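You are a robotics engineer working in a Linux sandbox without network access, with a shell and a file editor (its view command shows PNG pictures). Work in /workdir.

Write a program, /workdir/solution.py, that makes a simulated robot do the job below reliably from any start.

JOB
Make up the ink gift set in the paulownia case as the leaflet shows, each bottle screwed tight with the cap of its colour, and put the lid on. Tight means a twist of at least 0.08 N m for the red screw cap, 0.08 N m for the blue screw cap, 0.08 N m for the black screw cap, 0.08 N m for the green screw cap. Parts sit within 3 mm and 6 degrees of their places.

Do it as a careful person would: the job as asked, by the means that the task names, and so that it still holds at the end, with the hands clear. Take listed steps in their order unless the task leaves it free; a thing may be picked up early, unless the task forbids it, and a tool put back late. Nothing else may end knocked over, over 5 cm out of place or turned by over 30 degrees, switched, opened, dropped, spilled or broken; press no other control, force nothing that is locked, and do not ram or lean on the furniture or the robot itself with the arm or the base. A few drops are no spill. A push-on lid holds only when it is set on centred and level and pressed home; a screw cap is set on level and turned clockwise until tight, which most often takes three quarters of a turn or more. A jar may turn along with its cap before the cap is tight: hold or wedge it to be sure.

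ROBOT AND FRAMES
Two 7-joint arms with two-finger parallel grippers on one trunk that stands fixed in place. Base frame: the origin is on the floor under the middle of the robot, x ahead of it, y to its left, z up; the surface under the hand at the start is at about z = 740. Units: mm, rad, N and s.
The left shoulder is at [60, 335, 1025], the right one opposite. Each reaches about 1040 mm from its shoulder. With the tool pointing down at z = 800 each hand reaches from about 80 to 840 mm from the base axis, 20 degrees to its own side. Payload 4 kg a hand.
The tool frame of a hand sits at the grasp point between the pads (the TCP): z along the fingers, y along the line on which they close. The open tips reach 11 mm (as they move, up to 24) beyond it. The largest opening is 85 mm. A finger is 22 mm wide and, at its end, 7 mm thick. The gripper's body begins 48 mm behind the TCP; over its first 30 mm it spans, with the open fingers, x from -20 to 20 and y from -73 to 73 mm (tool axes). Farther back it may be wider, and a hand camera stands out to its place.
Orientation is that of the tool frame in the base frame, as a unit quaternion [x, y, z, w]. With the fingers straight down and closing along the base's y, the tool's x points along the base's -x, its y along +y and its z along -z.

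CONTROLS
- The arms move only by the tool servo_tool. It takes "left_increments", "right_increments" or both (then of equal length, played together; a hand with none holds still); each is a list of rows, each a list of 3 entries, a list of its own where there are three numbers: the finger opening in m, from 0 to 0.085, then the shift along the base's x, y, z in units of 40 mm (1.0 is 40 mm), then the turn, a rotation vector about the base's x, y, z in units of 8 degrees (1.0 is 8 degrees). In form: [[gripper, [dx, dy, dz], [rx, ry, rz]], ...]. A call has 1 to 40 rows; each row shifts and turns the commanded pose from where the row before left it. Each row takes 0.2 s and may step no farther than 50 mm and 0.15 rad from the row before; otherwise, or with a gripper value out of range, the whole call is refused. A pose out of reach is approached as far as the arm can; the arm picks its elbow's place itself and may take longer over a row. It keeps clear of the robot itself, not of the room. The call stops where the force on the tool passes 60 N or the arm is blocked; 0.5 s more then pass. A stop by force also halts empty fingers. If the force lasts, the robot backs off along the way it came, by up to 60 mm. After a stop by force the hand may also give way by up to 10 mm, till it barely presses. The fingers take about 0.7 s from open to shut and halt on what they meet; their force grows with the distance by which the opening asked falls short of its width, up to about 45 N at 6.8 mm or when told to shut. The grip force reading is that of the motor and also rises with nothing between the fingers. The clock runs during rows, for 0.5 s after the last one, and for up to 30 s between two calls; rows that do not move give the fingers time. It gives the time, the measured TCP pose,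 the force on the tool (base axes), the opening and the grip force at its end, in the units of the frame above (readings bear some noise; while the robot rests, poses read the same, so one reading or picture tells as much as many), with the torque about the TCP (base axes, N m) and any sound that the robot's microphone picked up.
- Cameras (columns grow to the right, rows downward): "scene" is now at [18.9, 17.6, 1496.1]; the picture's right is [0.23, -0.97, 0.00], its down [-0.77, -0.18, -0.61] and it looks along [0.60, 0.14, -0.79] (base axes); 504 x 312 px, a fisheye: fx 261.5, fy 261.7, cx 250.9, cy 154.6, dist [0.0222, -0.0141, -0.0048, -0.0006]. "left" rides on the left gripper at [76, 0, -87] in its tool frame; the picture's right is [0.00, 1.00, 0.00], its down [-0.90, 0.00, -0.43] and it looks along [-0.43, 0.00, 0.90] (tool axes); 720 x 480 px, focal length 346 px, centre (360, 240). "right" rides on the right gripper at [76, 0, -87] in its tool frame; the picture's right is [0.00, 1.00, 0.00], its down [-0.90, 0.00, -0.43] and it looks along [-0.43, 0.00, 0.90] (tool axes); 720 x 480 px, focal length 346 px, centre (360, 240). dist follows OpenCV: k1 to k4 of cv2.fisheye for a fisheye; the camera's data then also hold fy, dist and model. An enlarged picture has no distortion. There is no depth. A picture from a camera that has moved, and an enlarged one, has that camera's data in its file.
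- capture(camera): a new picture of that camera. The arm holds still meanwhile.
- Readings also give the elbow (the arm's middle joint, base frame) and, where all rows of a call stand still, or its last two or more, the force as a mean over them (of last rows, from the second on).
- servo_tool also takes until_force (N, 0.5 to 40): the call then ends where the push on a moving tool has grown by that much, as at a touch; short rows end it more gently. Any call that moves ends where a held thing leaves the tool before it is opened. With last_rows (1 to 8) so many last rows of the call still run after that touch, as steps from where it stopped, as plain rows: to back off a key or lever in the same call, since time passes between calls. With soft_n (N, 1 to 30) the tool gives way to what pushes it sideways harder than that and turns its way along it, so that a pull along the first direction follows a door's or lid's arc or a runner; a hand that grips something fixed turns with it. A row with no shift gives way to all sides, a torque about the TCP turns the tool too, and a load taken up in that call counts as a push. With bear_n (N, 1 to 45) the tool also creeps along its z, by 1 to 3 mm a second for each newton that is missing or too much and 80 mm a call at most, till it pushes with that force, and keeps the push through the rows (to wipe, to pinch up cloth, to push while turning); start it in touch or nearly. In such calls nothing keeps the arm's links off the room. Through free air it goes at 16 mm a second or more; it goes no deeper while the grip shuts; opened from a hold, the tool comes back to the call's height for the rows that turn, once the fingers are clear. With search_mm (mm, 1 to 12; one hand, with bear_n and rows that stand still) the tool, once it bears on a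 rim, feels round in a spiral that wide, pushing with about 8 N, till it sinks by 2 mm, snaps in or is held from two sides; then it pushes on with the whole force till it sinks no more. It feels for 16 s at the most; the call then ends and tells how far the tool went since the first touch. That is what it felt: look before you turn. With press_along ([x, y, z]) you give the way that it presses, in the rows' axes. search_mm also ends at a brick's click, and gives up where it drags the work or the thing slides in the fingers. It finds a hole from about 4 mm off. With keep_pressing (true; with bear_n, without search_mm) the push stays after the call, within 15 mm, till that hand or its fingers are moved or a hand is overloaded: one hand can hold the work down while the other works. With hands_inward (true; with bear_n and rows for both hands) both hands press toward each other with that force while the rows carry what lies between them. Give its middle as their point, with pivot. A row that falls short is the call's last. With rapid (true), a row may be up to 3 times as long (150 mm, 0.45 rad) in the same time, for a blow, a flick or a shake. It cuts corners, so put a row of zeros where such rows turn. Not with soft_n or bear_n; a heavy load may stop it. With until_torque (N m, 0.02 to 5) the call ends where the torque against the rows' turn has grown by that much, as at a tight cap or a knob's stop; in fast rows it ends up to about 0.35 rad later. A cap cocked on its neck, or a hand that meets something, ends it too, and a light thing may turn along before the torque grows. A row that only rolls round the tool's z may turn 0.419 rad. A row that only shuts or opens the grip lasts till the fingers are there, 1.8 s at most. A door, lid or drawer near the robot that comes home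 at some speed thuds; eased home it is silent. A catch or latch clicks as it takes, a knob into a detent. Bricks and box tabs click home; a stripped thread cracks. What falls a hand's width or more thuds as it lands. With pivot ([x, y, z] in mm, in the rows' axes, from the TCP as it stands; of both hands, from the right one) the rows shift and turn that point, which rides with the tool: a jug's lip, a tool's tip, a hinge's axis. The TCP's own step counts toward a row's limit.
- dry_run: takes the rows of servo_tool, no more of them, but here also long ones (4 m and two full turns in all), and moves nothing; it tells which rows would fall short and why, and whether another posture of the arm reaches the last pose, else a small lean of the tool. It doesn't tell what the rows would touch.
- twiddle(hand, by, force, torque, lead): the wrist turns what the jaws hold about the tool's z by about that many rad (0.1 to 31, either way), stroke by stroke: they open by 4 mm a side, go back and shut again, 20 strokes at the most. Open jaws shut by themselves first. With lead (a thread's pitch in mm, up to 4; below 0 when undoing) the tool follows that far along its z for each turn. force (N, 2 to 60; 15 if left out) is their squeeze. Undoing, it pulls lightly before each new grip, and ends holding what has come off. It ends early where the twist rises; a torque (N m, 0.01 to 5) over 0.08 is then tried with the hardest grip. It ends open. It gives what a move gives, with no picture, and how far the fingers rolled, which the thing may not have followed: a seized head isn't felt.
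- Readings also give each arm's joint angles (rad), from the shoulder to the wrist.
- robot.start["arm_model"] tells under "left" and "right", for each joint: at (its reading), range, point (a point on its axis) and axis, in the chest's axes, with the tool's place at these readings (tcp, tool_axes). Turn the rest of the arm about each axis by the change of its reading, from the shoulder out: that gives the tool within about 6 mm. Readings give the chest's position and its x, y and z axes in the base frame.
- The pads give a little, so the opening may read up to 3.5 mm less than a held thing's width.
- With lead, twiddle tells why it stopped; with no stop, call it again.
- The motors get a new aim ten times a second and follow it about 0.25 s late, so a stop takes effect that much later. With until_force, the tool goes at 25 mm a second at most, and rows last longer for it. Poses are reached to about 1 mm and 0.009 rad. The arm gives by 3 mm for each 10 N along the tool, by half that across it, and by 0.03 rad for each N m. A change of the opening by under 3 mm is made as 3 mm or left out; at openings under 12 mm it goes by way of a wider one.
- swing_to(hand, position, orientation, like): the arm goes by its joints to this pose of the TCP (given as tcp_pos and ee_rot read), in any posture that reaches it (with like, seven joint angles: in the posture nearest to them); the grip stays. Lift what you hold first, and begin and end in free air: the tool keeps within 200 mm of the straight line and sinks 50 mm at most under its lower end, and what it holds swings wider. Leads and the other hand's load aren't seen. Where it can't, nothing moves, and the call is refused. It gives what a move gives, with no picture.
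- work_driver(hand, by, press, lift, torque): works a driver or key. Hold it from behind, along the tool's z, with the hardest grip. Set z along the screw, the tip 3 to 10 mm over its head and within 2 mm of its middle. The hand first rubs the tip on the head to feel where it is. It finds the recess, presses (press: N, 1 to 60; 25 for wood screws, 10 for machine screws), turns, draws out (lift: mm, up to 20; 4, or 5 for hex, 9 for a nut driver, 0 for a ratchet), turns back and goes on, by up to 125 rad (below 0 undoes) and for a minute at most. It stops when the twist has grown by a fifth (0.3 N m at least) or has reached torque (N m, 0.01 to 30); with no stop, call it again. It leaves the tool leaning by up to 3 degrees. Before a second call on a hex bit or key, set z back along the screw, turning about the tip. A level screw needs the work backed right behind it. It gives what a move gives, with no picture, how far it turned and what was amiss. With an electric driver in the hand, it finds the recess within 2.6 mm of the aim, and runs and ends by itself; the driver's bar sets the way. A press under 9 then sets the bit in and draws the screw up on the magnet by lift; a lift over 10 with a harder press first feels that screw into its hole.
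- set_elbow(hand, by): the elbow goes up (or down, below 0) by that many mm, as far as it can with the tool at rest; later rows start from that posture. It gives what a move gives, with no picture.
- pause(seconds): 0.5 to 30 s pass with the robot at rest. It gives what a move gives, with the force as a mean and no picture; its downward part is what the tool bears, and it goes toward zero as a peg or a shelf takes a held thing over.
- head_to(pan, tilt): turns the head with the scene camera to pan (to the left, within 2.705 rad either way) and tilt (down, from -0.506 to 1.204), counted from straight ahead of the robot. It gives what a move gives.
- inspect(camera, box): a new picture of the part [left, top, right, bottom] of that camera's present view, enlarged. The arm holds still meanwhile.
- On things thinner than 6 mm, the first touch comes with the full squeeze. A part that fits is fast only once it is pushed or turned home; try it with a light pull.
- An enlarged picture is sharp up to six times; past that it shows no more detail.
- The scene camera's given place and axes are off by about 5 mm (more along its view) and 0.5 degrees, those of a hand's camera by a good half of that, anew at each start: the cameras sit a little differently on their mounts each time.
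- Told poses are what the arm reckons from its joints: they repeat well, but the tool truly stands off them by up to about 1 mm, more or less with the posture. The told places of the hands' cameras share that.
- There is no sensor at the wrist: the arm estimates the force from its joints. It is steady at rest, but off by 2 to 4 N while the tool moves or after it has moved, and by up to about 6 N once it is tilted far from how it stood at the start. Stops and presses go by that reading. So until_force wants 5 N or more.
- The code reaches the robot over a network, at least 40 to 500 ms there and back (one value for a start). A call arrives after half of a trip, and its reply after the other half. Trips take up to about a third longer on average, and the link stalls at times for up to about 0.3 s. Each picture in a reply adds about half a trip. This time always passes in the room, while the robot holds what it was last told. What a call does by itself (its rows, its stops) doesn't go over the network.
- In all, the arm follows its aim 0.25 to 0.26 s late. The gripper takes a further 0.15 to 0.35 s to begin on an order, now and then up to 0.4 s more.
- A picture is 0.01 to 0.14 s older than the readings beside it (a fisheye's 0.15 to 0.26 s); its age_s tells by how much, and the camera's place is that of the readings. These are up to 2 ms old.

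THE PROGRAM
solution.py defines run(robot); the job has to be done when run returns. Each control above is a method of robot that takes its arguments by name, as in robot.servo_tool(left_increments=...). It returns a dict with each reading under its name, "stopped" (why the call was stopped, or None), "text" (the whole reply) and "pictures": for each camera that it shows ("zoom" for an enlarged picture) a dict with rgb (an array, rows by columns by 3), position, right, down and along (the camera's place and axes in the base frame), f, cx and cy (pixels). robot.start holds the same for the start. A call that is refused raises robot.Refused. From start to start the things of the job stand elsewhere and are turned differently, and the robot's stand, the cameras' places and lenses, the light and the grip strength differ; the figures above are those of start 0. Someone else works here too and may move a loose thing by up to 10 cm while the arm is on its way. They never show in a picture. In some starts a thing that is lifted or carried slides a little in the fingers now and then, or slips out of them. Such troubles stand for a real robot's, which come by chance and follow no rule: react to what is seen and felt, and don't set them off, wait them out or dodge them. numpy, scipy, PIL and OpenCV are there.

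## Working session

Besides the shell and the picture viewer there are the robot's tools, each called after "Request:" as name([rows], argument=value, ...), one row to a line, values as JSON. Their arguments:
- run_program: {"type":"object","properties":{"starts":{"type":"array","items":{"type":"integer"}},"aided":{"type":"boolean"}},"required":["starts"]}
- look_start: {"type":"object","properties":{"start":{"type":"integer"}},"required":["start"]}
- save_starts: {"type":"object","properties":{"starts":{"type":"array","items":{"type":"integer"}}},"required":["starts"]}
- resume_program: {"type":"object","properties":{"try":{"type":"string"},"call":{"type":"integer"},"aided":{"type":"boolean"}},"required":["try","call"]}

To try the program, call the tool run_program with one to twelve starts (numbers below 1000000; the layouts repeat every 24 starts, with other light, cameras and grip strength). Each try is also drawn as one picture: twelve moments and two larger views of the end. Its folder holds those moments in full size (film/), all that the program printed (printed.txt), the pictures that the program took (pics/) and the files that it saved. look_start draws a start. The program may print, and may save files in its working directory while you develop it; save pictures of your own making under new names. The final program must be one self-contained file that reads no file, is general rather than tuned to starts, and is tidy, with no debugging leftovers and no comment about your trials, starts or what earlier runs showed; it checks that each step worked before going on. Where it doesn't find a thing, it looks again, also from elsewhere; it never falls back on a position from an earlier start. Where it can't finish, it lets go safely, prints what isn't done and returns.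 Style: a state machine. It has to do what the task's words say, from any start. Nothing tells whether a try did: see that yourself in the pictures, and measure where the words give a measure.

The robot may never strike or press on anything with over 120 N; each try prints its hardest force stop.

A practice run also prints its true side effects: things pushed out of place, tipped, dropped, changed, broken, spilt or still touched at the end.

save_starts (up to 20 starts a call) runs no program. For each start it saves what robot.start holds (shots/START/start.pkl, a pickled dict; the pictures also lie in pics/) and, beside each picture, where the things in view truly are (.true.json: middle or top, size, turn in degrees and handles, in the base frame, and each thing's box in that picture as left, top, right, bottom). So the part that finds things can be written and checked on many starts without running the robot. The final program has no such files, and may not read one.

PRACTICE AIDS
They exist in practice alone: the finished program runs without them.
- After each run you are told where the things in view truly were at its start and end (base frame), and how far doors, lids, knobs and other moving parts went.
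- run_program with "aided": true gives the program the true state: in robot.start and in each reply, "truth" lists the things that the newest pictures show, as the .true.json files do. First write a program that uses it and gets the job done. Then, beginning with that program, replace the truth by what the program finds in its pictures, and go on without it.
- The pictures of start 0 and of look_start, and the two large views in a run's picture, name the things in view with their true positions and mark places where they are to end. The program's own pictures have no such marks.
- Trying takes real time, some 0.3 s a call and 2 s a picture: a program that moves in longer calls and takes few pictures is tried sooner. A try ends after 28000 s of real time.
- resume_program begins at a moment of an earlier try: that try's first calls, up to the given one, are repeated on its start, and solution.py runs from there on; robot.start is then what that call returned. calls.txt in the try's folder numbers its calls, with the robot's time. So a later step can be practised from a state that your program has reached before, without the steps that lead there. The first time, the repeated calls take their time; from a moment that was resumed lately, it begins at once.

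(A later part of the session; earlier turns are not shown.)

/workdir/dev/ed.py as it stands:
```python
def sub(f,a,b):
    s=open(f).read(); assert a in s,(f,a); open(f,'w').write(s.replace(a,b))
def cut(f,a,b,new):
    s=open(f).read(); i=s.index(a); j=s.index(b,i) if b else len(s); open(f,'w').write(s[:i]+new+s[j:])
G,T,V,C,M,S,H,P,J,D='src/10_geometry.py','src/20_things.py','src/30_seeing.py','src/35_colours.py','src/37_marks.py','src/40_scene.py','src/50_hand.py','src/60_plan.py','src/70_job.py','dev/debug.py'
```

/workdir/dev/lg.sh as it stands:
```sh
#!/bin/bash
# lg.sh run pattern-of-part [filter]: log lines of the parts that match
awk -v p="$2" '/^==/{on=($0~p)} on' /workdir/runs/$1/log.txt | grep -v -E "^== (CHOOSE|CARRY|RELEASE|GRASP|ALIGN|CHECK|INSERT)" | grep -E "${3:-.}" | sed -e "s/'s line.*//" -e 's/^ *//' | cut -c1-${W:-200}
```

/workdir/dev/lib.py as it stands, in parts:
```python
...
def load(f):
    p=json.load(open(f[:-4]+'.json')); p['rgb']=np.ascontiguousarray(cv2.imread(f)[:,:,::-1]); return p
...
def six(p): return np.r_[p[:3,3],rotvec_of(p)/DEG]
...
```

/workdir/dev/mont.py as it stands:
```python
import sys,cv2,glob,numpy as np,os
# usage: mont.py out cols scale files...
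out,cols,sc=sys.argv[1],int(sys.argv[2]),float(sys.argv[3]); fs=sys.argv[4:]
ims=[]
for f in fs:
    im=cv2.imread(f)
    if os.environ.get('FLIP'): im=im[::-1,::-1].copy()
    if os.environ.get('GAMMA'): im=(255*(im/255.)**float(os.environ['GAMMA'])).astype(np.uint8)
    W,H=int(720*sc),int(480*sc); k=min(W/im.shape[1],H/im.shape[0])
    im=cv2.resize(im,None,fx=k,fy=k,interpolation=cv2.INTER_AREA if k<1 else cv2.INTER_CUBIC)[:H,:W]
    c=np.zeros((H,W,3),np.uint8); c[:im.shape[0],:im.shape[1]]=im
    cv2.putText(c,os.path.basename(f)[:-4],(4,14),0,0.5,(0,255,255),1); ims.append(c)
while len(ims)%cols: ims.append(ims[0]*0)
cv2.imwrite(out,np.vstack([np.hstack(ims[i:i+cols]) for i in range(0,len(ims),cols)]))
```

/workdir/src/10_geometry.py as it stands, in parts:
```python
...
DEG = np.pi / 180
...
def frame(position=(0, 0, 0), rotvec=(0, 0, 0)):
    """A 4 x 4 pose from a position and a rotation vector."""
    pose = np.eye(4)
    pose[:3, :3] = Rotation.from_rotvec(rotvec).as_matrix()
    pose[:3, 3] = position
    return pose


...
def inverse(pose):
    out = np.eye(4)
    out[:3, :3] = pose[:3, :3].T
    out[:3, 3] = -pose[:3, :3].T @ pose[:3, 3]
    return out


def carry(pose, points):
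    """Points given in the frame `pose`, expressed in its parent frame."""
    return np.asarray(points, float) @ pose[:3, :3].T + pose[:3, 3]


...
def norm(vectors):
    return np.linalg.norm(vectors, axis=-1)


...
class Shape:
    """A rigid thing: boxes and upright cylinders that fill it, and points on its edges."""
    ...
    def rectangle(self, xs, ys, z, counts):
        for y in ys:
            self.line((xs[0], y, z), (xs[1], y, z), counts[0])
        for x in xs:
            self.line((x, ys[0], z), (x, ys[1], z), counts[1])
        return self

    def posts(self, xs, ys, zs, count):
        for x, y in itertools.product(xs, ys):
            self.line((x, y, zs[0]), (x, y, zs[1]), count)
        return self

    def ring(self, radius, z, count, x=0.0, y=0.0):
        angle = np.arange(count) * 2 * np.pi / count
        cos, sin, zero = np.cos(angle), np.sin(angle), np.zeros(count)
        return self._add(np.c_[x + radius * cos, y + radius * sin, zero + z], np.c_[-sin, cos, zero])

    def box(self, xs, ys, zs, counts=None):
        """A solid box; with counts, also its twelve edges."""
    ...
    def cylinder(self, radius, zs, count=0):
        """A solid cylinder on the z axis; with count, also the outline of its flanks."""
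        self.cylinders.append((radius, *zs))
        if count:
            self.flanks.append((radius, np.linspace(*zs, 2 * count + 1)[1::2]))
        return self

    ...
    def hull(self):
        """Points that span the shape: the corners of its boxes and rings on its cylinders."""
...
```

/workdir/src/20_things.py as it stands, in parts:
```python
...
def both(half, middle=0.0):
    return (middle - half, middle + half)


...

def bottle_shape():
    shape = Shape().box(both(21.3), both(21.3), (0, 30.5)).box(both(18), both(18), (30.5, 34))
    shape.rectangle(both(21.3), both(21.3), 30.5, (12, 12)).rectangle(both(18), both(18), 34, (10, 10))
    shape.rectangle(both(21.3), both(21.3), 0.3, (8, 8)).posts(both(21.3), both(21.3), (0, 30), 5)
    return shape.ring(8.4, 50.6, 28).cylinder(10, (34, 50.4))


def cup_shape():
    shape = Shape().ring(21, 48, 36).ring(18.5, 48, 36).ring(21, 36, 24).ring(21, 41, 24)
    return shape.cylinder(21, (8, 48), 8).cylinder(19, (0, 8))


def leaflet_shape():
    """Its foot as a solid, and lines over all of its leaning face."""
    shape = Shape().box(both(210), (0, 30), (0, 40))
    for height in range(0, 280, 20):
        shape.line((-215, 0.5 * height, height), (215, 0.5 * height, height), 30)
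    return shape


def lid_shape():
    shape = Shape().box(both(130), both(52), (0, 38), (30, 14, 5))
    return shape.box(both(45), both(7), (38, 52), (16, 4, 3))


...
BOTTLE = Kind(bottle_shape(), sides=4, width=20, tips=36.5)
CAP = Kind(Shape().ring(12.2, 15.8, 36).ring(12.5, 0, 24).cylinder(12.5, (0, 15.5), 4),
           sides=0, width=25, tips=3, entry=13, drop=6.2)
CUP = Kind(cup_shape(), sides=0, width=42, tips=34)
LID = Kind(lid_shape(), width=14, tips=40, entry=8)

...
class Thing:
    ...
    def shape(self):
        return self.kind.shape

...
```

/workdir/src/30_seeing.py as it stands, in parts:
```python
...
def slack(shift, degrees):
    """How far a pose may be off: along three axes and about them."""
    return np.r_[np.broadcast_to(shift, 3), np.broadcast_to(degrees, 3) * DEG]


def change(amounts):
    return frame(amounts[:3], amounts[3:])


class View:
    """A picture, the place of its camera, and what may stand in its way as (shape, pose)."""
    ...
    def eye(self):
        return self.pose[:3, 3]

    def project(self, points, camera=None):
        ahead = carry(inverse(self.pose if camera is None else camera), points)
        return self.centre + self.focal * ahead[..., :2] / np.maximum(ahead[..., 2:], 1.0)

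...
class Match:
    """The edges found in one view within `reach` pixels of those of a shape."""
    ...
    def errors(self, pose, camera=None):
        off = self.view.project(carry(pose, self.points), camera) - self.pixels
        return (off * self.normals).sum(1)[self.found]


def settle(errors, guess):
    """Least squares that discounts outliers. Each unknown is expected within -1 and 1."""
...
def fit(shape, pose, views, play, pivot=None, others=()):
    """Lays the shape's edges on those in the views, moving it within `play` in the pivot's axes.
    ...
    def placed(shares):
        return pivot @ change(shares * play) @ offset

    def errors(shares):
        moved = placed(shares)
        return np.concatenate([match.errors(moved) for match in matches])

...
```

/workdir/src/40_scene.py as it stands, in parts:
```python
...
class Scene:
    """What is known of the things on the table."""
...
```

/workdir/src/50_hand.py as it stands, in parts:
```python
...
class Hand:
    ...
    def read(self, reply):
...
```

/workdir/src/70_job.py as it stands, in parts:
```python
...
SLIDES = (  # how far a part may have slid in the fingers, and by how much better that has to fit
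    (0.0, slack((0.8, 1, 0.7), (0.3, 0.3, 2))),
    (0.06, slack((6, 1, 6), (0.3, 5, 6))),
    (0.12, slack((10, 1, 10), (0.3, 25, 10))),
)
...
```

```bash
cd /workdir && for s in 3 4 1; do W=140 dev/lg.sh 016_start$s 'black cap' '==|turn|seated|dip|wigg|refine' | grep -v stopped; done
```

```text
== FIND black cap call 512 t 901
refine [-0.09 -0.11 -0.28 0.00 0.00 0.00] 0.81 T:[0.07 -1.04 -0.55] yaw 118.0 tilt 0 d285
== PRESENT black cap call 522 t 920
dip 9.43 [0.67 0.31 9.39 -0.17 0.02 0.10] [1.10 1.10 -0.20] [-0.24 0.29 -0.12]
dip 7.13 [0.37 0.71 7.09 -0.17 0.02 0.10] [0.90 0.60 1.80] [-0.18 0.25 -0.04]
== SCREW black cap call 534 t 937
turn True 6.40 1.92 [586.5 -51.4 815.0] 12.30 0.03 2
turn False 0.00 1.68 [586.5 -49.6 814.8] 1.40 -0.05 3
seated [-1.21 0.16 -0.15 -0.09 -0.61 0.00] 0.32 T:[1.74 -3.09 -9.20] yaw -144.6 tilt 26 d301
seated [-2.09 -0.75 7.94 -0.16 -8.41 -0.02] 0.56 T:[0.86 -1.14 -1.19] yaw -144.6 tilt 26 d303
== FIND black cap call 581 t 982
refine [0.02 -0.04 -0.04 -0.00 -0.00 0.00] 0.85 T:[-1.15 0.21 -0.36] yaw -148.0 tilt 0 d346
== PRESENT black cap call 590 t 998
dip 9.37 [-0.47 0.03 9.28 -0.40 -0.01 0.31] [0.40 0.20 1.10] [-0.12 0.08 0.27]
dip 6.91 [-0.16 0.73 6.87 -0.17 -0.01 0.31] [0.60 -0.40 3.60] [0.02 -0.02 0.28]
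== SCREW black cap call 601 t 1013
turn True 1.80 1.35 [530.0 -53.8 809.1] 19.80 0.24 2
turn True 1.80 0.22 [528.9 -53.2 805.8] 22.00 0.25 2
== REGRIP black cap call 611 t 1030
refine [-1.10 -3.06 0.22 0.00 0.00 0.00] 0.66 T:[3.17 2.49 -8.92] yaw -115.3 tilt 0 d361
== SCREW black cap call 618 t 1048
turn True 1.00 5.55 [532.5 -52.8 804.7] 23.00 0.19 0
turn False 0.00 5.49 [532.6 -53.1 804.7] 1.40 0.13 1
turn False -0.10 5.42 [532.4 -52.7 804.7] 1.00 0.08 2
turn False -0.10 5.37 [532.9 -52.3 804.7] 1.30 -0.01 3
seated [-0.91 -1.52 1.17 0.70 -0.20 -0.00] 0.65 T:[-2.48 -0.22 -4.96] yaw 53.6 tilt 0 d363
seated [-0.93 0.22 5.18 0.49 0.10 -0.00] 0.92 T:[-0.71 -0.22 -0.95] yaw 53.6 tilt 0 d365
== FIND black cap call 517 t 890
refine [-0.05 -0.02 -0.11 -0.00 0.00 0.00] 0.89 T:[-0.39 -0.47 -0.42] yaw -140.0 tilt 0 d295
== PRESENT black cap call 526 t 907
dip 9.55 [0.37 0.11 9.51 0.07 -0.17 0.10] [-1.10 -1.40 0.20] [0.24 -0.31 -0.03]
dip 6.63 [0.32 0.10 6.61 0.06 -0.06 0.10] [-2.20 -0.80 2.50] [0.05 -0.36 -0.06]
== SCREW black cap call 538 t 923
== REGRIP black cap call 546 t 939
refine [0.31 0.76 0.01 0.00 0.00 -0.00] 0.85 T:[1.15 0.74 -2.65] yaw -98.3 tilt 0 d310
== SCREW black cap call 552 t 955
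turn True 1.10 5.55 [530.9 -42.6 809.9] 23.20 0.07 0
== REGRIP black cap call 567 t 986
refine [-0.27 -1.47 0.20 0.00 0.00 0.00] 0.71 T:[2.53 2.03 -5.43] yaw -99.8 tilt 0 d311
== SCREW black cap call 574 t 1003
turn False -0.40 6.07 [532.1 -42.0 804.8] -0.40 0.00 1
turn False -0.10 6.02 [532.6 -42.1 804.7] -0.60 0.02 2
turn False -0.10 5.96 [532.6 -41.6 804.7] 0.70 -0.01 3
seated [0.36 0.16 2.25 0.03 0.21 -0.00] 0.89 T:[0.29 -0.54 -0.35] yaw 15.4 tilt 0 d313
seated [0.37 0.23 2.75 0.34 0.23 -0.00] 0.93 T:[0.32 -0.55 0.14] yaw 15.4 tilt 0 d315
```

```bash
cd /workdir && W=140 dev/lg.sh 016_start3 'black cap' | grep -v -E "stopped|register"; cd runs/016_start3; python3 ../../dev/mont.py /workdir/view/a.jpg 3 0.8 d296*.jpg d297*.jpg d303*.jpg d304*.jpg
```

```text
== FIND black cap call 512 t 901
locate black cap 0.72/0.96 [479.2 -284.9] 0.18/0.46 [565.1 -172.5] T:[0.17 -0.92 -0.27] yaw 118.0 tilt 0
grasp right [479.2 -284.9 766.6] -30.00 [0.00 0.00 -0.00] True
refine [-0.09 -0.11 -0.28 0.00 0.00 0.00] 0.81 T:[0.07 -1.04 -0.55] yaw 118.0 tilt 0 d285
closed 24.80 [-0.30 0.10 -1.20] [-0.14 0.50 0.20 0.22 -0.06 -0.02]
== PRESENT black cap call 522 t 920
anchor [0.19 0.30 -0.44 -0.04 0.01 0.02] 0.97 d286
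inhand [0.12 -0.02 0.04 -0.01 0.01 -0.00] 0.58 T:[0.56 -0.10 -0.90] yaw 177.7 tilt 0 d287
inhand [-0.02 0.18 -0.27 -0.00 2.81 0.00] 0.64 T:[0.62 -0.29 -0.59] yaw 177.7 tilt 0 d289
inhand [5.18 0.61 5.63 0.01 -4.04 0.00] 0.65 T:[5.34 -0.75 -6.46] yaw 177.6 tilt 0 d291
anchor [-0.12 -0.01 -0.48 -0.05 0.01 -0.01] 0.98 d293
inhand [-0.26 -0.04 0.13 -0.01 0.01 -0.00] 0.65 T:[0.30 -0.67 -1.12] yaw 177.8 tilt 0 d294
inhand [4.96 0.34 5.90 -0.01 -2.87 -0.00] 0.72 T:[5.32 -1.06 -6.89] yaw 177.8 tilt 0 d296
inhand [-0.43 0.07 -0.20 0.00 3.49 -0.00] 0.71 T:[0.39 -0.77 -0.79] yaw 177.8 tilt 0 d298
dip 9.43 [0.67 0.31 9.39 -0.17 0.02 0.10] [1.10 1.10 -0.20] [-0.24 0.29 -0.12]
dip 7.13 [0.37 0.71 7.09 -0.17 0.02 0.10] [0.90 0.60 1.80] [-0.18 0.25 -0.04]
== SCREW black cap call 534 t 937
turn True 6.40 1.92 [586.5 -51.4 815.0] 12.30 0.03 2
turn False 0.00 1.68 [586.5 -49.6 814.8] 1.40 -0.05 3
anchor [0.78 0.56 -0.50 -0.03 0.01 -0.10] 0.96 d300
seated [-1.21 0.16 -0.15 -0.09 -0.61 0.00] 0.32 T:[1.74 -3.09 -9.20] yaw -144.6 tilt 26 d301
seated [-2.09 -0.75 7.94 -0.16 -8.41 -0.02] 0.56 T:[0.86 -1.14 -1.19] yaw -144.6 tilt 26 d303
```

View /workdir/view/a.jpg

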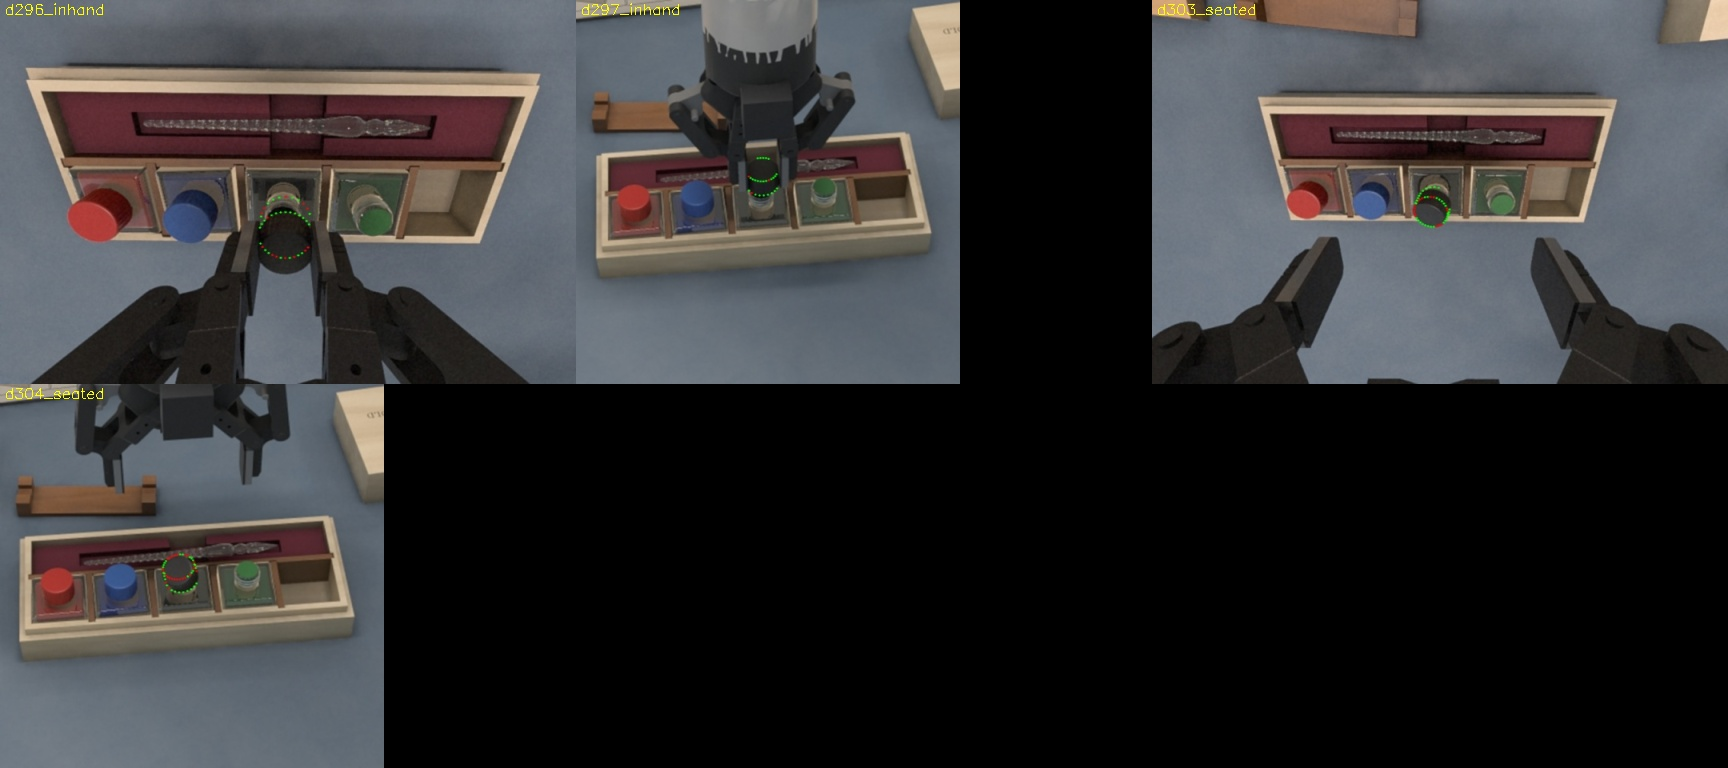

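```bash
cd /workdir && ls runs/016_start3/pics | sed -n '1,6p'; ls runs/016_start3/pics | wc -l; nproc; free -g | head -2; df -h . | tail -1; cat >> dev/lib.py <<'EOF'
import pickle
def trace(*a): pass
def _shape(b,c):
    s=Shape(); s.boxes,s.cylinders=b,c; return s
def _solids(o): return [(_shape(b,c),p) for b,c,p in o]
def records(run,tags=None,name=''):
    out=[]; f=open(f'/workdir/runs/{run}/fits.pkl','rb'); last=None
    while True:
        try: r=pickle.load(f)
        except EOFError: break
        if tags and r['tag'] not in tags or name not in r['name']: continue
        key=(r['tag'],r['name'],r['views'][0][0])
        if key==last: out[-1]['poses'].append(r['pose']); continue
        last=key; r['run']=run; r['poses']=[r['pose']]; r['others']=_solids(r['others']); out.append(r)
    return out
def rviews(r):
    vs=[]
    for call,pose,h in r['views']:
        f=glob.glob(f"/workdir/runs/{r['run']}/pics/{call:03d}_*.png")[0]
        v=View(load(f),np.eye(4),_solids(h)); v.pose=pose; v.file=f; vs.append(v)
    return vs
def kind_of(name): return {t.name:t.kind for t in Scene().things}[name]
def terr(r,pose):
    h=kind_of(r['name']).shape.hull(); c=carry(pose,(h.min(0)+h.max(0))/2)
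    t=min(r['truth'],key=lambda t:norm(np.array(t['centre'])-c)); return c-t['centre'],t
def crop(v,shape,pose,others=(),size=300,pad=12,draw=True):
    px=v.project(carry(pose,shape.hull())); c=(px.min(0)+px.max(0))/2; h=np.ptp(px,axis=0).max()/2+pad; k=size/2/h
    A=np.array([[k,0,size/2-k*c[0]],[0,k,size/2-k*c[1]]])
    im=cv2.warpAffine((255*(np.clip(v.image[:,:,::-1],0,255)/255.)**0.65).astype(np.uint8),A,(size,size),flags=cv2.INTER_CUBIC)
    if draw:
        m=Match(v,shape,pose,2,others); p=v.project(carry(pose,m.points))@A[:,:2].T+A[:,2]; ok=m.found.copy(); ok[m.found]=np.abs(m.errors(pose))<1
        for u,o in zip(p,ok): cv2.circle(im,tuple(int(x*16) for x in u),20,(0,255,0) if o else (255,0,255),-1,cv2.LINE_AA,4)
    return im
def sheet(ims,cols,name='a'):
    ims=list(ims)+[np.zeros_like(ims[0])]*(-len(ims)%cols)
    cv2.imwrite(f'/workdir/view/{name}.jpg',np.vstack([np.hstack(ims[i:i+cols]) for i in range(0,len(ims),cols)]))
def pmap(f,xs):
    import multiprocessing as mp
    with mp.get_context('fork').Pool(os.cpu_count()) as p: return p.map(f,xs,1)
EOF
cat > /tmp/a.py <<'EOF'
exec(open('/workdir/dev/lib.py').read())
ims=[]
for run,n in (('016_start3','black cap'),('016_start0','red cap'),('016_start1','green cap'),('016_start3','red bottle'),('016_start0','black bottle'),('016_start1','cup')):
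    r=records(run,['inhand'],n)[0]
    for v in rviews(r): ims.append(crop(v,kind_of(n).shape,r['poses'][0 if 'cap' in n else 1],r['others'],330))
sheet(ims,4)
EOF
export OMP_NUM_THREADS=1 OPENBLAS_NUM_THREADS=1; python3 /tmp/a.py
```

```text
000_left.json
000_left.png
000_right.json
000_right.png
000_scene.json
000_scene.png
364
2
               total        used        free      shared  buff/cache   available
Mem:               3           0           3           0           0           3
/dev/vda        252G  2.8G   79G   4% /Traceback (most recent call last):
  File "/tmp/a.py", line 5, in <module>
    for v in rviews(r): ims.append(crop(v,kind_of(n).shape,r['poses'][0 if 'cap' in n else 1],r['others'],330))
             ~~~~~~^^^
  File "<string>", line 50, in rviews
IndexError: list index out of range
```

View /workdir/view/a.jpg

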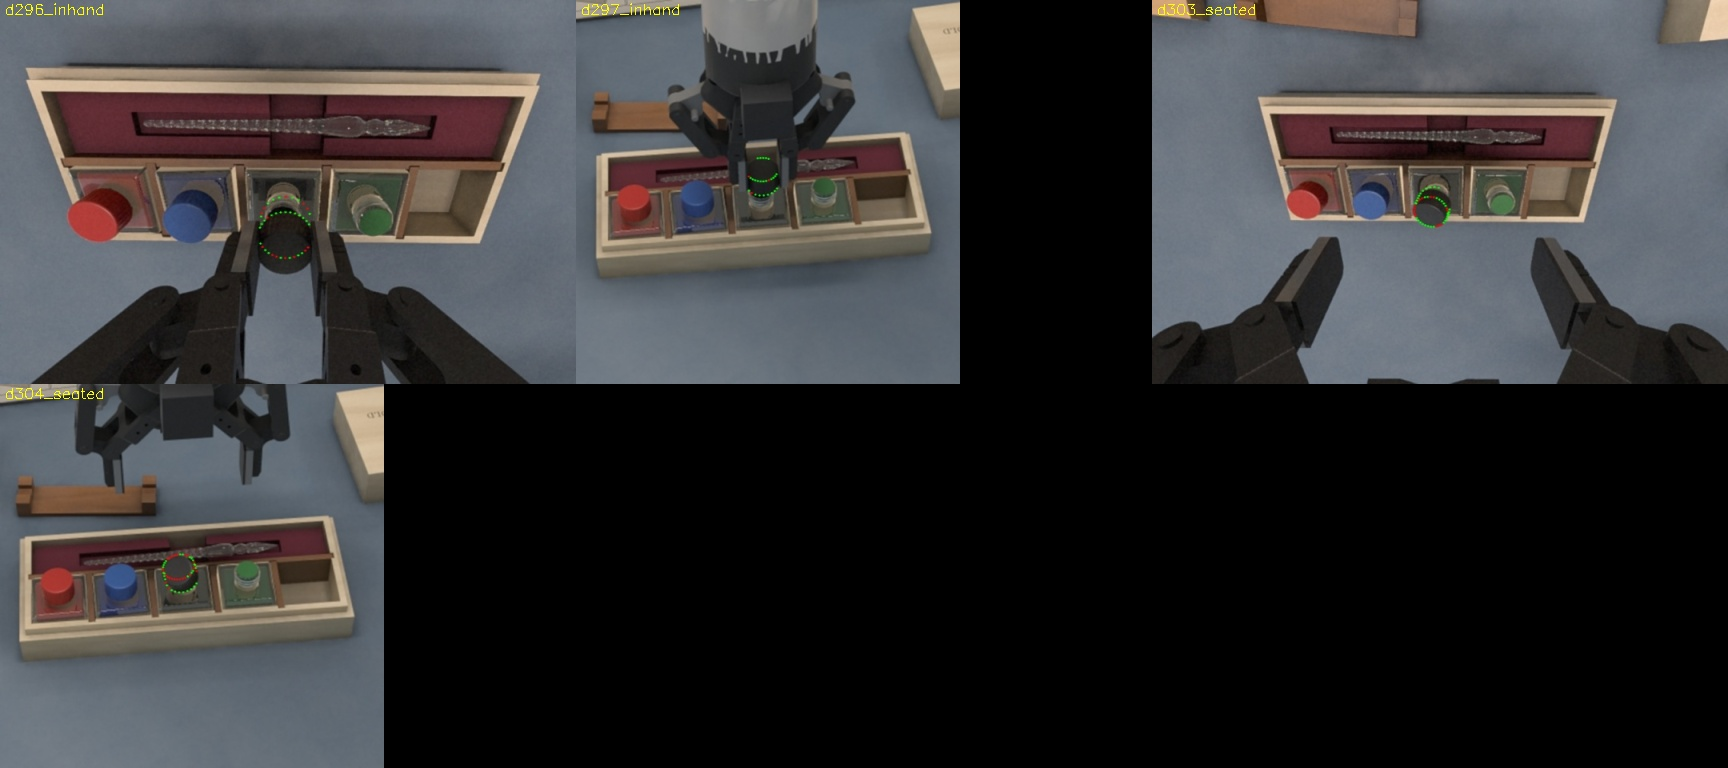

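```bash
cd /workdir && ls runs/016_start3/pics/*.png | xargs -n1 basename | tr '\n' ' ' | cut -c1-300; ls runs/016_start3/pics/*.png | tail -2; grep -c -E "capture|inspect" runs/016_start3/calls.txt;  grep -E "capture|inspect" runs/016_start3/calls.txt | head -8 | tr '\n' ' '
```

```text
000_left.png 000_right.png 000_scene.png 005_zoom.png 008_right.png 010_right.png 013_right.png 015_right.png 021_left.png 023_left.png 026_left.png 028_left.png 031_zoom.png 035_zoom.png 037_zoom.png 040_zoom.png 043_left.png 046_left.png 055_left.png 057_zoom.png 059_left.png 061_zoom.png 065_left
runs/016_start3/pics/778_right.png
runs/016_start3/pics/780_right.png
179
4 6.4 s inspect 6 11.9 s capture 8 16.0 s capture 10 20.1 s capture 12 24.2 s capture 16 38.8 s capture 18 42.9 s capture 20 47.0 s capture 
```

```bash
cd /workdir && python3 - <<'EOF'
exec(open('dev/ed.py').read())
sub('dev/lib.py','''        f=glob.glob(f"/workdir/runs/{r['run']}/pics/{call:03d}_*.png")[0]''','''        f=picfiles(r['run'])[call]''')
sub('dev/lib.py','def rviews(r):','''@functools.lru_cache(None)
def picfiles(run):
    calls=[int(l.split()[0]) for l in open(f'/workdir/runs/{run}/calls.txt') if 'capture' in l or 'inspect' in l]
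    fs=sorted((f for f in glob.glob(f'/workdir/runs/{run}/pics/*.png') if '/000_' not in f),key=lambda f:int(os.path.basename(f).split('_')[0]))
    assert len(fs)==len(calls),(len(fs),len(calls)); return dict(zip(calls,fs))
def rviews(r):''')
EOF
export OMP_NUM_THREADS=1 OPENBLAS_NUM_THREADS=1; python3 /tmp/a.py
```

```text
(no output)
```

View /workdir/view/a.jpg

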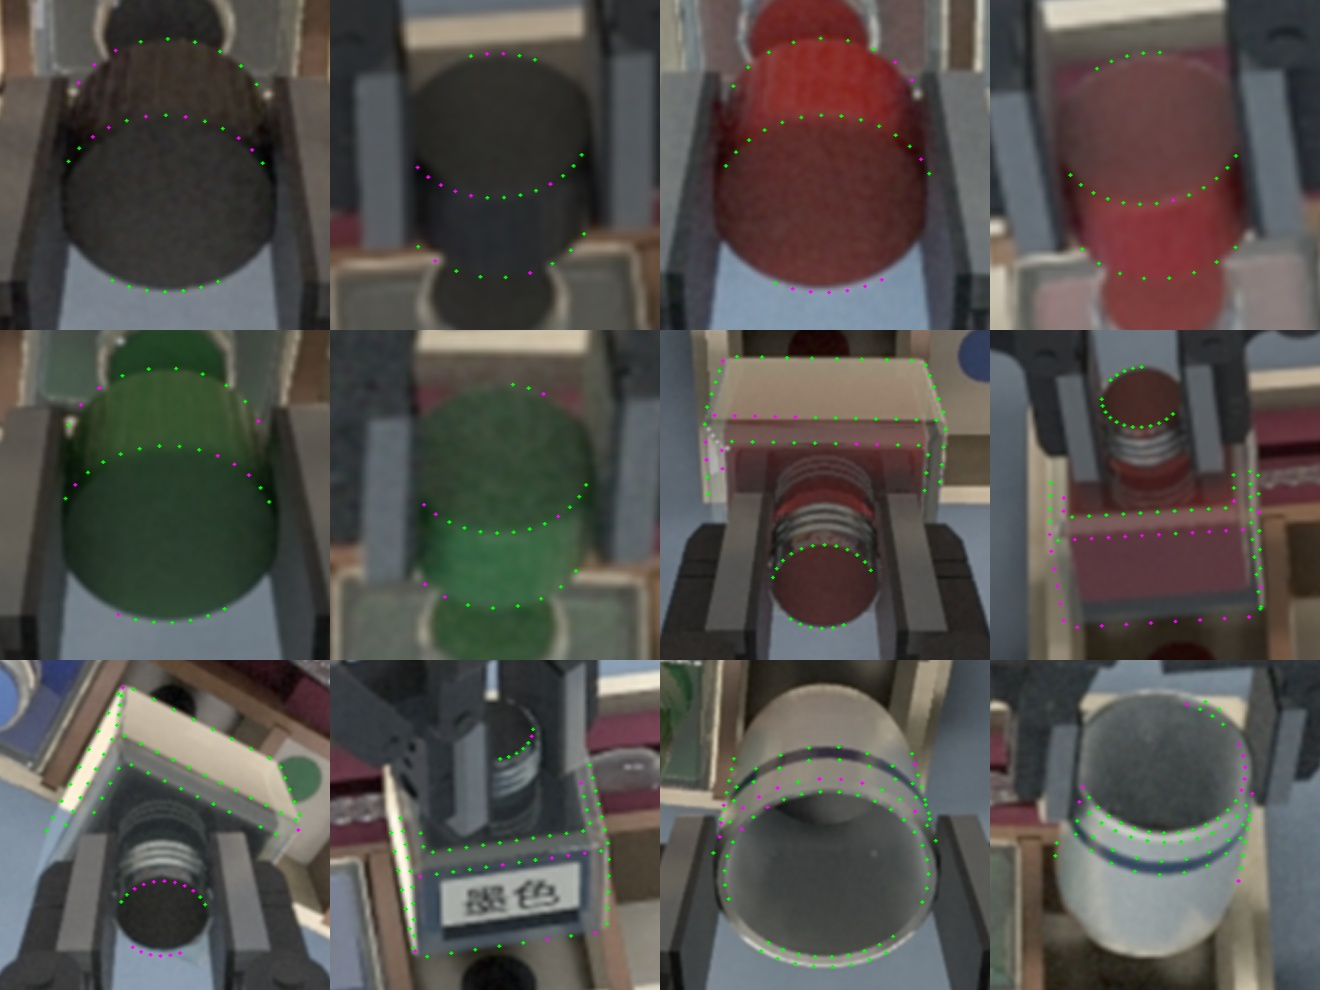

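```bash
cd /workdir && cat > dev/t_dims.py <<'EOF'
exec(open('/workdir/dev/lib.py').read())
def cap(p): return Shape().ring(p['rt'],p['zt'],36).ring(p['rb'],0,24).cylinder(p['rb'],(0,p['zt']-1),4)
def bottle(p):
    s=Shape().box(both(min(p['w0'],p['wp'],p['w1'])),both(min(p['w0'],p['wp'],p['w1'])),(0,p['z1'])).box(both(p['w2']),both(p['w2']),(30,p['z2']))
    s.rectangle(both(p['w1']),both(p['w1']),p['z1'],(12,12)).rectangle(both(p['w2']),both(p['w2']),p['z2'],(10,10))
    s.rectangle(both(p['w0']),both(p['w0']),p['z0'],(8,8)).posts(both(p['wp']),both(p['wp']),(0,30),5)
    return s.ring(p['rd'],p['zd'],28).cylinder(10,(34,p['zd']-0.6))
def cup(p):
    s=Shape().ring(p['ro'],48,36).ring(p['ri'],p['zi'],36).ring(p['r'],p['b0'],24).ring(p['r'],p['b1'],24).ring(p['rb'],p['zb'],24)
    return s.cylinder(p['r'],(8,47.5),8).cylinder(min(19,p['rb']),(p['zb'],8))
M={'cap':(cap,dict(rt=12,zt=16,rb=12.5),0),'bottle':(bottle,dict(w0=21.3,z0=.3,wp=21.3,w1=21.3,z1=30.5,w2=18,z2=34,rd=8.4,zd=50.6),1),
   'cup':(cup,dict(ro=21,ri=18.5,zi=48,r=21,b0=36,b1=41,rb=19.5,zb=1.5),1)}
def local(shape,r,pose):
    play=slack(2,(1,1,3))
    sh=np.zeros(6); placed=lambda s:pose@change(s*play)
    for reach in (2,2):
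        ms=[Match(v,shape,placed(sh),reach,r['near']) for v in r['vs']]
        errors=lambda s:np.concatenate([m.errors(placed(s)) for m in ms])
        sh=settle(errors,sh)
    return placed(sh),np.exp(-(errors(sh)/0.8)**2).sum()/sum(len(m.points) for m in ms)
def tune(name):
    f,p,i=M[name]; R=[]
    for k in range(6):
        rs=records(f'016_start{k}',['inhand'],name)[k%2::2 if name=='cup' else 3]
        for r in rs:
            r['p']=r['poses'][i]; e,t=terr(r,r['p'])
            if norm(e)<2.8: r['vs']=rviews(r); r['near']=[]; R.append(r)
    def score(p,keep=False):
        s=f(p); out=[local(s,r,r['p']) for r in R]
        if keep:
            for r,o in zip(R,out): r['p']=o[0]
        return np.mean([o[1] for o in out])
    best=first=score(p,True)
    for step in (0.6,0.3,0.3,0.15):
        for k in p:
            for d in (step,-step):
                while True:
                    q=dict(p); q[k]+=d; s=score(q)
                    if s>best+0.001: p=q; best=s
                    else: break
        score(p,True); best=score(p)
    return name,len(R),first,best,{k:round(v,2) for k,v in p.items()},np.mean([terr(r,r['p'])[0] for r in R],0),np.mean([six(inverse(r['pivot'])@r['p']@inverse(r['guess'])@r['pivot']) for r in R],0)
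for o in pmap(tune,['bottle','cap','cup']): print(*o)
EOF
export OMP_NUM_THREADS=1 OPENBLAS_NUM_THREADS=1; time python3 dev/t_dims.py
```

```text
bottle 19 0.6253822802939536 0.6922247369547809 {'w0': 21.3, 'z0': 0.0, 'wp': 21.15, 'w1': 21.3, 'z1': 30.5, 'w2': 17.7, 'z2': 33.85, 'rd': 8.4, 'zd': 48.8} [-0.08 -0.28  1.33] [ 0.14  0.11 -1.17 -0.05 -0.05 -0.01]
cap 13 0.6071532082093521 0.7432801844832275 {'rt': 11.7, 'zt': 15.7, 'rb': 12.5} [ 0.11 -0.18 -0.19] [-0.14  0.05 -0.13 -0.07 -0.21 -0.  ]
cup 6 0.7280216012570125 0.8024660051630136 {'ro': 21, 'ri': 18.5, 'zi': 47.4, 'r': 21, 'b0': 35.85, 'b1': 40.4, 'rb': 19.5, 'zb': 1.8} [ 0.1   0.07 -0.09] [ 0.22 -0.01 -0.46 -0.21  0.01 -0.  ]
real	0m14.009s
user	0m20.390s
sys	0m0.439s
```

```bash
cd /workdir && python3 - <<'EOF'
exec(open('dev/ed.py').read())
cut(T,"def bottle_shape():","def leaflet_shape():",'''def bottle_shape():
    body, shoulder = both(21.3), both(17.7)
    shape = Shape().box(body, body, (1.3, 31.8), (10, 10, 4)).box(shoulder, shoulder, (0, 35.2))
    return shape.rectangle(shoulder, shoulder, 35.2, (10, 10)).ring(8.4, 50, 36).cylinder(10, (35, 49.9))


def cup_shape():
    shape = Shape().ring(20.9, 47.8, 36).ring(18.5, 47.8, 36).ring(21, 36, 24).ring(21, 40.3, 24)
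    return shape.ring(19.5, 1.8, 24).cylinder(21, (8, 47.5), 8).cylinder(18, (0, 8))


''')
sub(T,"Shape().ring(12.2, 15.8, 36).ring(12.5, 0, 24).cylinder(12.5, (0, 15.5), 4)","Shape().ring(11.7, 15.8, 48).ring(12.4, 0, 32).cylinder(12.4, (0, 15.5), 4)")
sub(T,"both(45), both(7), (38, 52)","both(45), both(8), (38, 52)")
sub(T,"width=14, tips=40","width=16, tips=40")
EOF
cat > dev/t_slide.py <<'EOF'
exec(open('/workdir/dev/lib.py').read())
if len(sys.argv)>2: exec(open(sys.argv[2]).read())
def one(a):
    run,name=a; out=[]; rng=np.random.default_rng(1); seen=set()
    for r in records(run,['inhand'],name):
        kind=kind_of(r['name'])
        if kind is not CAP and r['name'] in seen: continue
        seen.add(r['name'])
        vs=rviews(r); pads=r['pivot']; oth=[o for o in r['others'] if norm(o[1][:2,3]-pads[:2,3])<70]
        tw=(1,1,1,1,1,1 if kind is BOTTLE else .1)
        if norm(terr(r,r['guess'])[0])>2.8: out.append((name,'skip',run,r['name'],terr(r,r['guess'])[0])); continue
        ref,s0=fit(kind.shape,r['guess'],vs,slack((1.5,1,1.5),(.3,1,3))*tw,pads,oth)
        for k in range(3):
            d=frame(rng.uniform(-5,5,3)*(1,0,1),(0,rng.uniform(-12,12)*DEG,0)) if k else np.eye(4)
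            g=pads@d@inverse(pads)@r['guess']
            fs=[(*fit(kind.shape,g,vs,play*tw,pads,oth),doubt) for doubt,play in SLIDES]
            p,s,_=max(fs,key=lambda f:f[1]-f[2]); h=kind.shape.hull()
            out.append((name,k>0,norm(carry(p,h)-carry(ref,h)).max(),s0,s,run,r['name']))
    return out
names=sys.argv[1].split(',')
res=sum(pmap(one,[(f'016_start{k}',n) for n in names for k in range(6)]),[])
for r in res:
    if r[1]=='skip': print(r)
for n in names:
    for k in (False,True):
        a=np.array([r[2:5] for r in res if r[0]==n and r[1] is k])
        bad=a[:,0]>1.5
        print(n,'slid' if k else 'steady',len(a),'err>0.8: %d >1.5: %d >3: %d'%tuple((a[:,0]>t).sum() for t in (.8,1.5,3)),'ref share min/med %.2f %.2f'%(a[:,1].min(),np.median(a[:,1])),'bad: share-ref',np.sort(a[bad,2]-a[bad,1]))
EOF
export OMP_NUM_THREADS=1 OPENBLAS_NUM_THREADS=1; time python3 dev/t_slide.py cap,bottle,cup,short,long,bed
```

```text
('cap', 'skip', '016_start0', 'green cap', array([-0.34,  1.47, 53.05]))
('cap', 'skip', '016_start0', 'green cap', array([-0.08,  1.71, 42.93]))
('cap', 'skip', '016_start1', 'green cap', array([ 0.43, -0.16, 53.02]))
('cap', 'skip', '016_start1', 'green cap', array([-0.11, -0.3 , 42.96]))
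('cap', 'skip', '016_start2', 'green cap', array([-0.2 ,  0.4 , 53.27]))
('cap', 'skip', '016_start2', 'green cap', array([-0.37, -0.3 , 44.72]))
('cap', 'skip', '016_start3', 'green cap', array([-0.07, -1.38, 53.42]))
('cap', 'skip', '016_start3', 'green cap', array([ 0.4 , -2.08, 42.65]))
('cap', 'skip', '016_start4', 'green cap', array([ 0.01,  0.23, 53.33]))
('cap', 'skip', '016_start4', 'green cap', array([ 0.54,  0.06, 42.57]))
('cap', 'skip', '016_start4', 'green cap', array([ 0.02, -1.02, 53.38]))
('cap', 'skip', '016_start4', 'green cap', array([ 0.14, -1.04, 42.62]))
('cap', 'skip', '016_start5', 'green cap', array([ 0.14,  0.57, 52.69]))
('cap', 'skip', '016_start5', 'green cap', array([ 0.18,  0.88, 43.33]))
('cup', 'skip', '016_start1', 'cup', array([0.53, 0.06, 6.94]))
('short', 'skip', '016_start4', 'short divider 2', array([ 0.14, -2.92, -0.77]))
('long', 'skip', '016_start1', 'long divider', array([0.93, 0.33, 3.86]))
cap steady 38 err>0.8: 1 >1.5: 0 >3: 0 ref share min/med 0.70 0.84 bad: share-ref []
cap slid 76 err>0.8: 11 >1.5: 2 >3: 0 ref share min/med 0.70 0.84 bad: share-ref [0.04 0.07]
bottle steady 24 err>0.8: 0 >1.5: 0 >3: 0 ref share min/med 0.73 0.78 bad: share-ref []
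bottle slid 48 err>0.8: 5 >1.5: 2 >3: 0 ref share min/med 0.73 0.78 bad: share-ref [-0.05  0.03]
cup steady 5 err>0.8: 0 >1.5: 0 >3: 0 ref share min/med 0.80 0.84 bad: share-ref []
cup slid 10 err>0.8: 0 >1.5: 0 >3: 0 ref share min/med 0.80 0.84 bad: share-ref []
short steady 23 err>0.8: 8 >1.5: 3 >3: 0 ref share min/med 0.72 0.83 bad: share-ref [-0.01  0.08  0.11]
short slid 46 err>0.8: 31 >1.5: 17 >3: 2 ref share min/med 0.72 0.83 bad: share-ref [-0.01 -0.01 -0.01  0.    0.    0.01  0.01  0.01  0.01  0.01  0.02  0.02  0.02  0.08  0.08  0.08  0.09]
long steady 5 err>0.8: 0 >1.5: 0 >3: 0 ref share min/med 0.73 0.79 bad: share-ref []
long slid 10 err>0.8: 2 >1.5: 0 >3: 0 ref share min/med 0.73 0.79 bad: share-ref []
bed steady 6 err>0.8: 0 >1.5: 0 >3: 0 ref share min/med 0.82 0.86 bad: share-ref []
bed slid 12 err>0.8: 0 >1.5: 0 >3: 0 ref share min/med 0.82 0.86 bad: share-ref []
real	0m34.837s
user	1m7.028s
sys	0m1.123s
```

```bash
cd /workdir && cat > /tmp/a.py <<'EOF'
exec(open('/workdir/dev/lib.py').read())
ims=[]
for run,n in (('016_start4','short divider 2'),('016_start0','short divider 1'),('016_start3','short divider 4'),('016_start1','long divider')):
    r=records(run,['inhand'],n)[0]
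    for v in rviews(r): ims.append(crop(v,kind_of(n).shape,r['poses'][1],r['others'],330,25))
sheet(ims,4)
EOF
export OMP_NUM_THREADS=1 OPENBLAS_NUM_THREADS=1; python3 /tmp/a.py; W=110 dev/lg.sh 016_start1 'long|cup' 'inhand' | head -12;  W=110 dev/lg.sh 016_start1 'cup' 'inhand' | head -3; for s in 0 1 2 3 4 5; do echo -n "s$s: "; dev/lg.sh 016_start$s '.' 'wiggled|PRESENT|pushed' | awk '/^==/{n=$3 $4 $5; c[n]++; if(c[n]>1) printf "%s:again ",n} /wiggled|pushed/{printf "%s:%s ", n,$1}'; echo; done
```

```text
inhand [0.27 -0.69 -0.84 -0.01 -0.11 -0.17] 0.54 T:[0.25 0.57 4.70] yaw 0.3 tilt 0 d004
inhand [0.21 -0.79 3.60 -0.13 0.10 -0.23] 0.85 T:[0.16 0.56 0.26] yaw 0.3 tilt 0 d006
inhand [0.19 -0.75 3.66 -0.13 0.16 -0.27] 0.85 T:[0.21 0.54 0.20] yaw 0.4 tilt 0 d008
inhand [-0.03 0.00 -0.02 -0.13 -0.01 0.01] 0.88 T:[0.30 0.42 -0.02] yaw 0.3 tilt 0 d011
inhand [-0.02 -0.02 -0.06 -0.13 -0.05 0.03] 0.88 T:[0.27 0.43 0.02] yaw 0.3 tilt 0 d013
inhand [-0.01 -0.03 -0.06 -0.13 -0.06 0.04] 0.89 T:[0.26 0.43 0.02] yaw 0.3 tilt 0 d015
inhand [-0.20 0.35 0.11 -0.12 -0.05 0.02] 0.90 T:[0.64 0.10 0.37] yaw 0.4 tilt 0 d018
inhand [-0.18 0.30 0.08 -0.13 -0.15 0.08] 0.90 T:[0.59 0.09 0.41] yaw 0.3 tilt 0 d020
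inhand [0.00 -0.07 0.02 -0.11 -0.02 -0.00] 0.91 T:[0.59 -0.01 -0.05] yaw 0.4 tilt 0 d023
inhand [0.02 -0.10 0.01 -0.11 -0.07 0.02] 0.91 T:[0.57 0.00 -0.05] yaw 0.3 tilt 0 d025
inhand [-0.17 0.08 -0.09 -0.11 -0.01 -0.00] 0.90 T:[0.69 -0.18 0.14] yaw 0.4 tilt 0 d028
inhand [-0.18 0.06 -0.13 -0.11 -0.03 0.02] 0.90 T:[0.68 -0.19 0.17] yaw 0.3 tilt 0 d030
inhand [0.00 0.28 0.64 -0.05 -0.01 -0.00] 0.40 T:[0.53 -0.23 6.55] yaw 98.7 tilt 0 d341
inhand [-0.55 0.41 7.31 0.01 0.01 -0.00] 0.81 T:[0.00 -0.33 -0.13] yaw 98.7 tilt 0 d343
inhand [-0.56 0.40 7.34 0.02 -0.08 -0.00] 0.82 T:[-0.04 -0.32 -0.15] yaw 98.7 tilt 0 d345
s0: shortdivider2:wiggled bluebottlecall:wiggled 
s1: bluebottlecall:pushed 
s2: shortdivider1:wiggled shortdivider1:wiggled shortdivider2:wiggled shortdivider3:wiggled greenbottlecall:pushed 
s3: 
s4: longdividercall:wiggled longdividercall:wiggled greenbottlecall:pushed bluecapcall:wiggled bluecapcall:wiggled bluecapcall:wiggled bluecapcall:wiggled bluecapcall:wiggled bluecapcall:again greencapcall:wiggled greencapcall:wiggled greencapcall:wiggled greencapcall:wiggled greencapcall:wiggled greencapcall:again 
s5: longdividercall:wiggled longdividercall:wiggled longdividercall:wiggled longdividercall:wiggled shortdivider2:wiggled blackbottlecall:wiggled blackbottlecall:wiggled blackbottlecall:wiggled blackbottlecall:wiggled bluecapcall:wiggled 
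```

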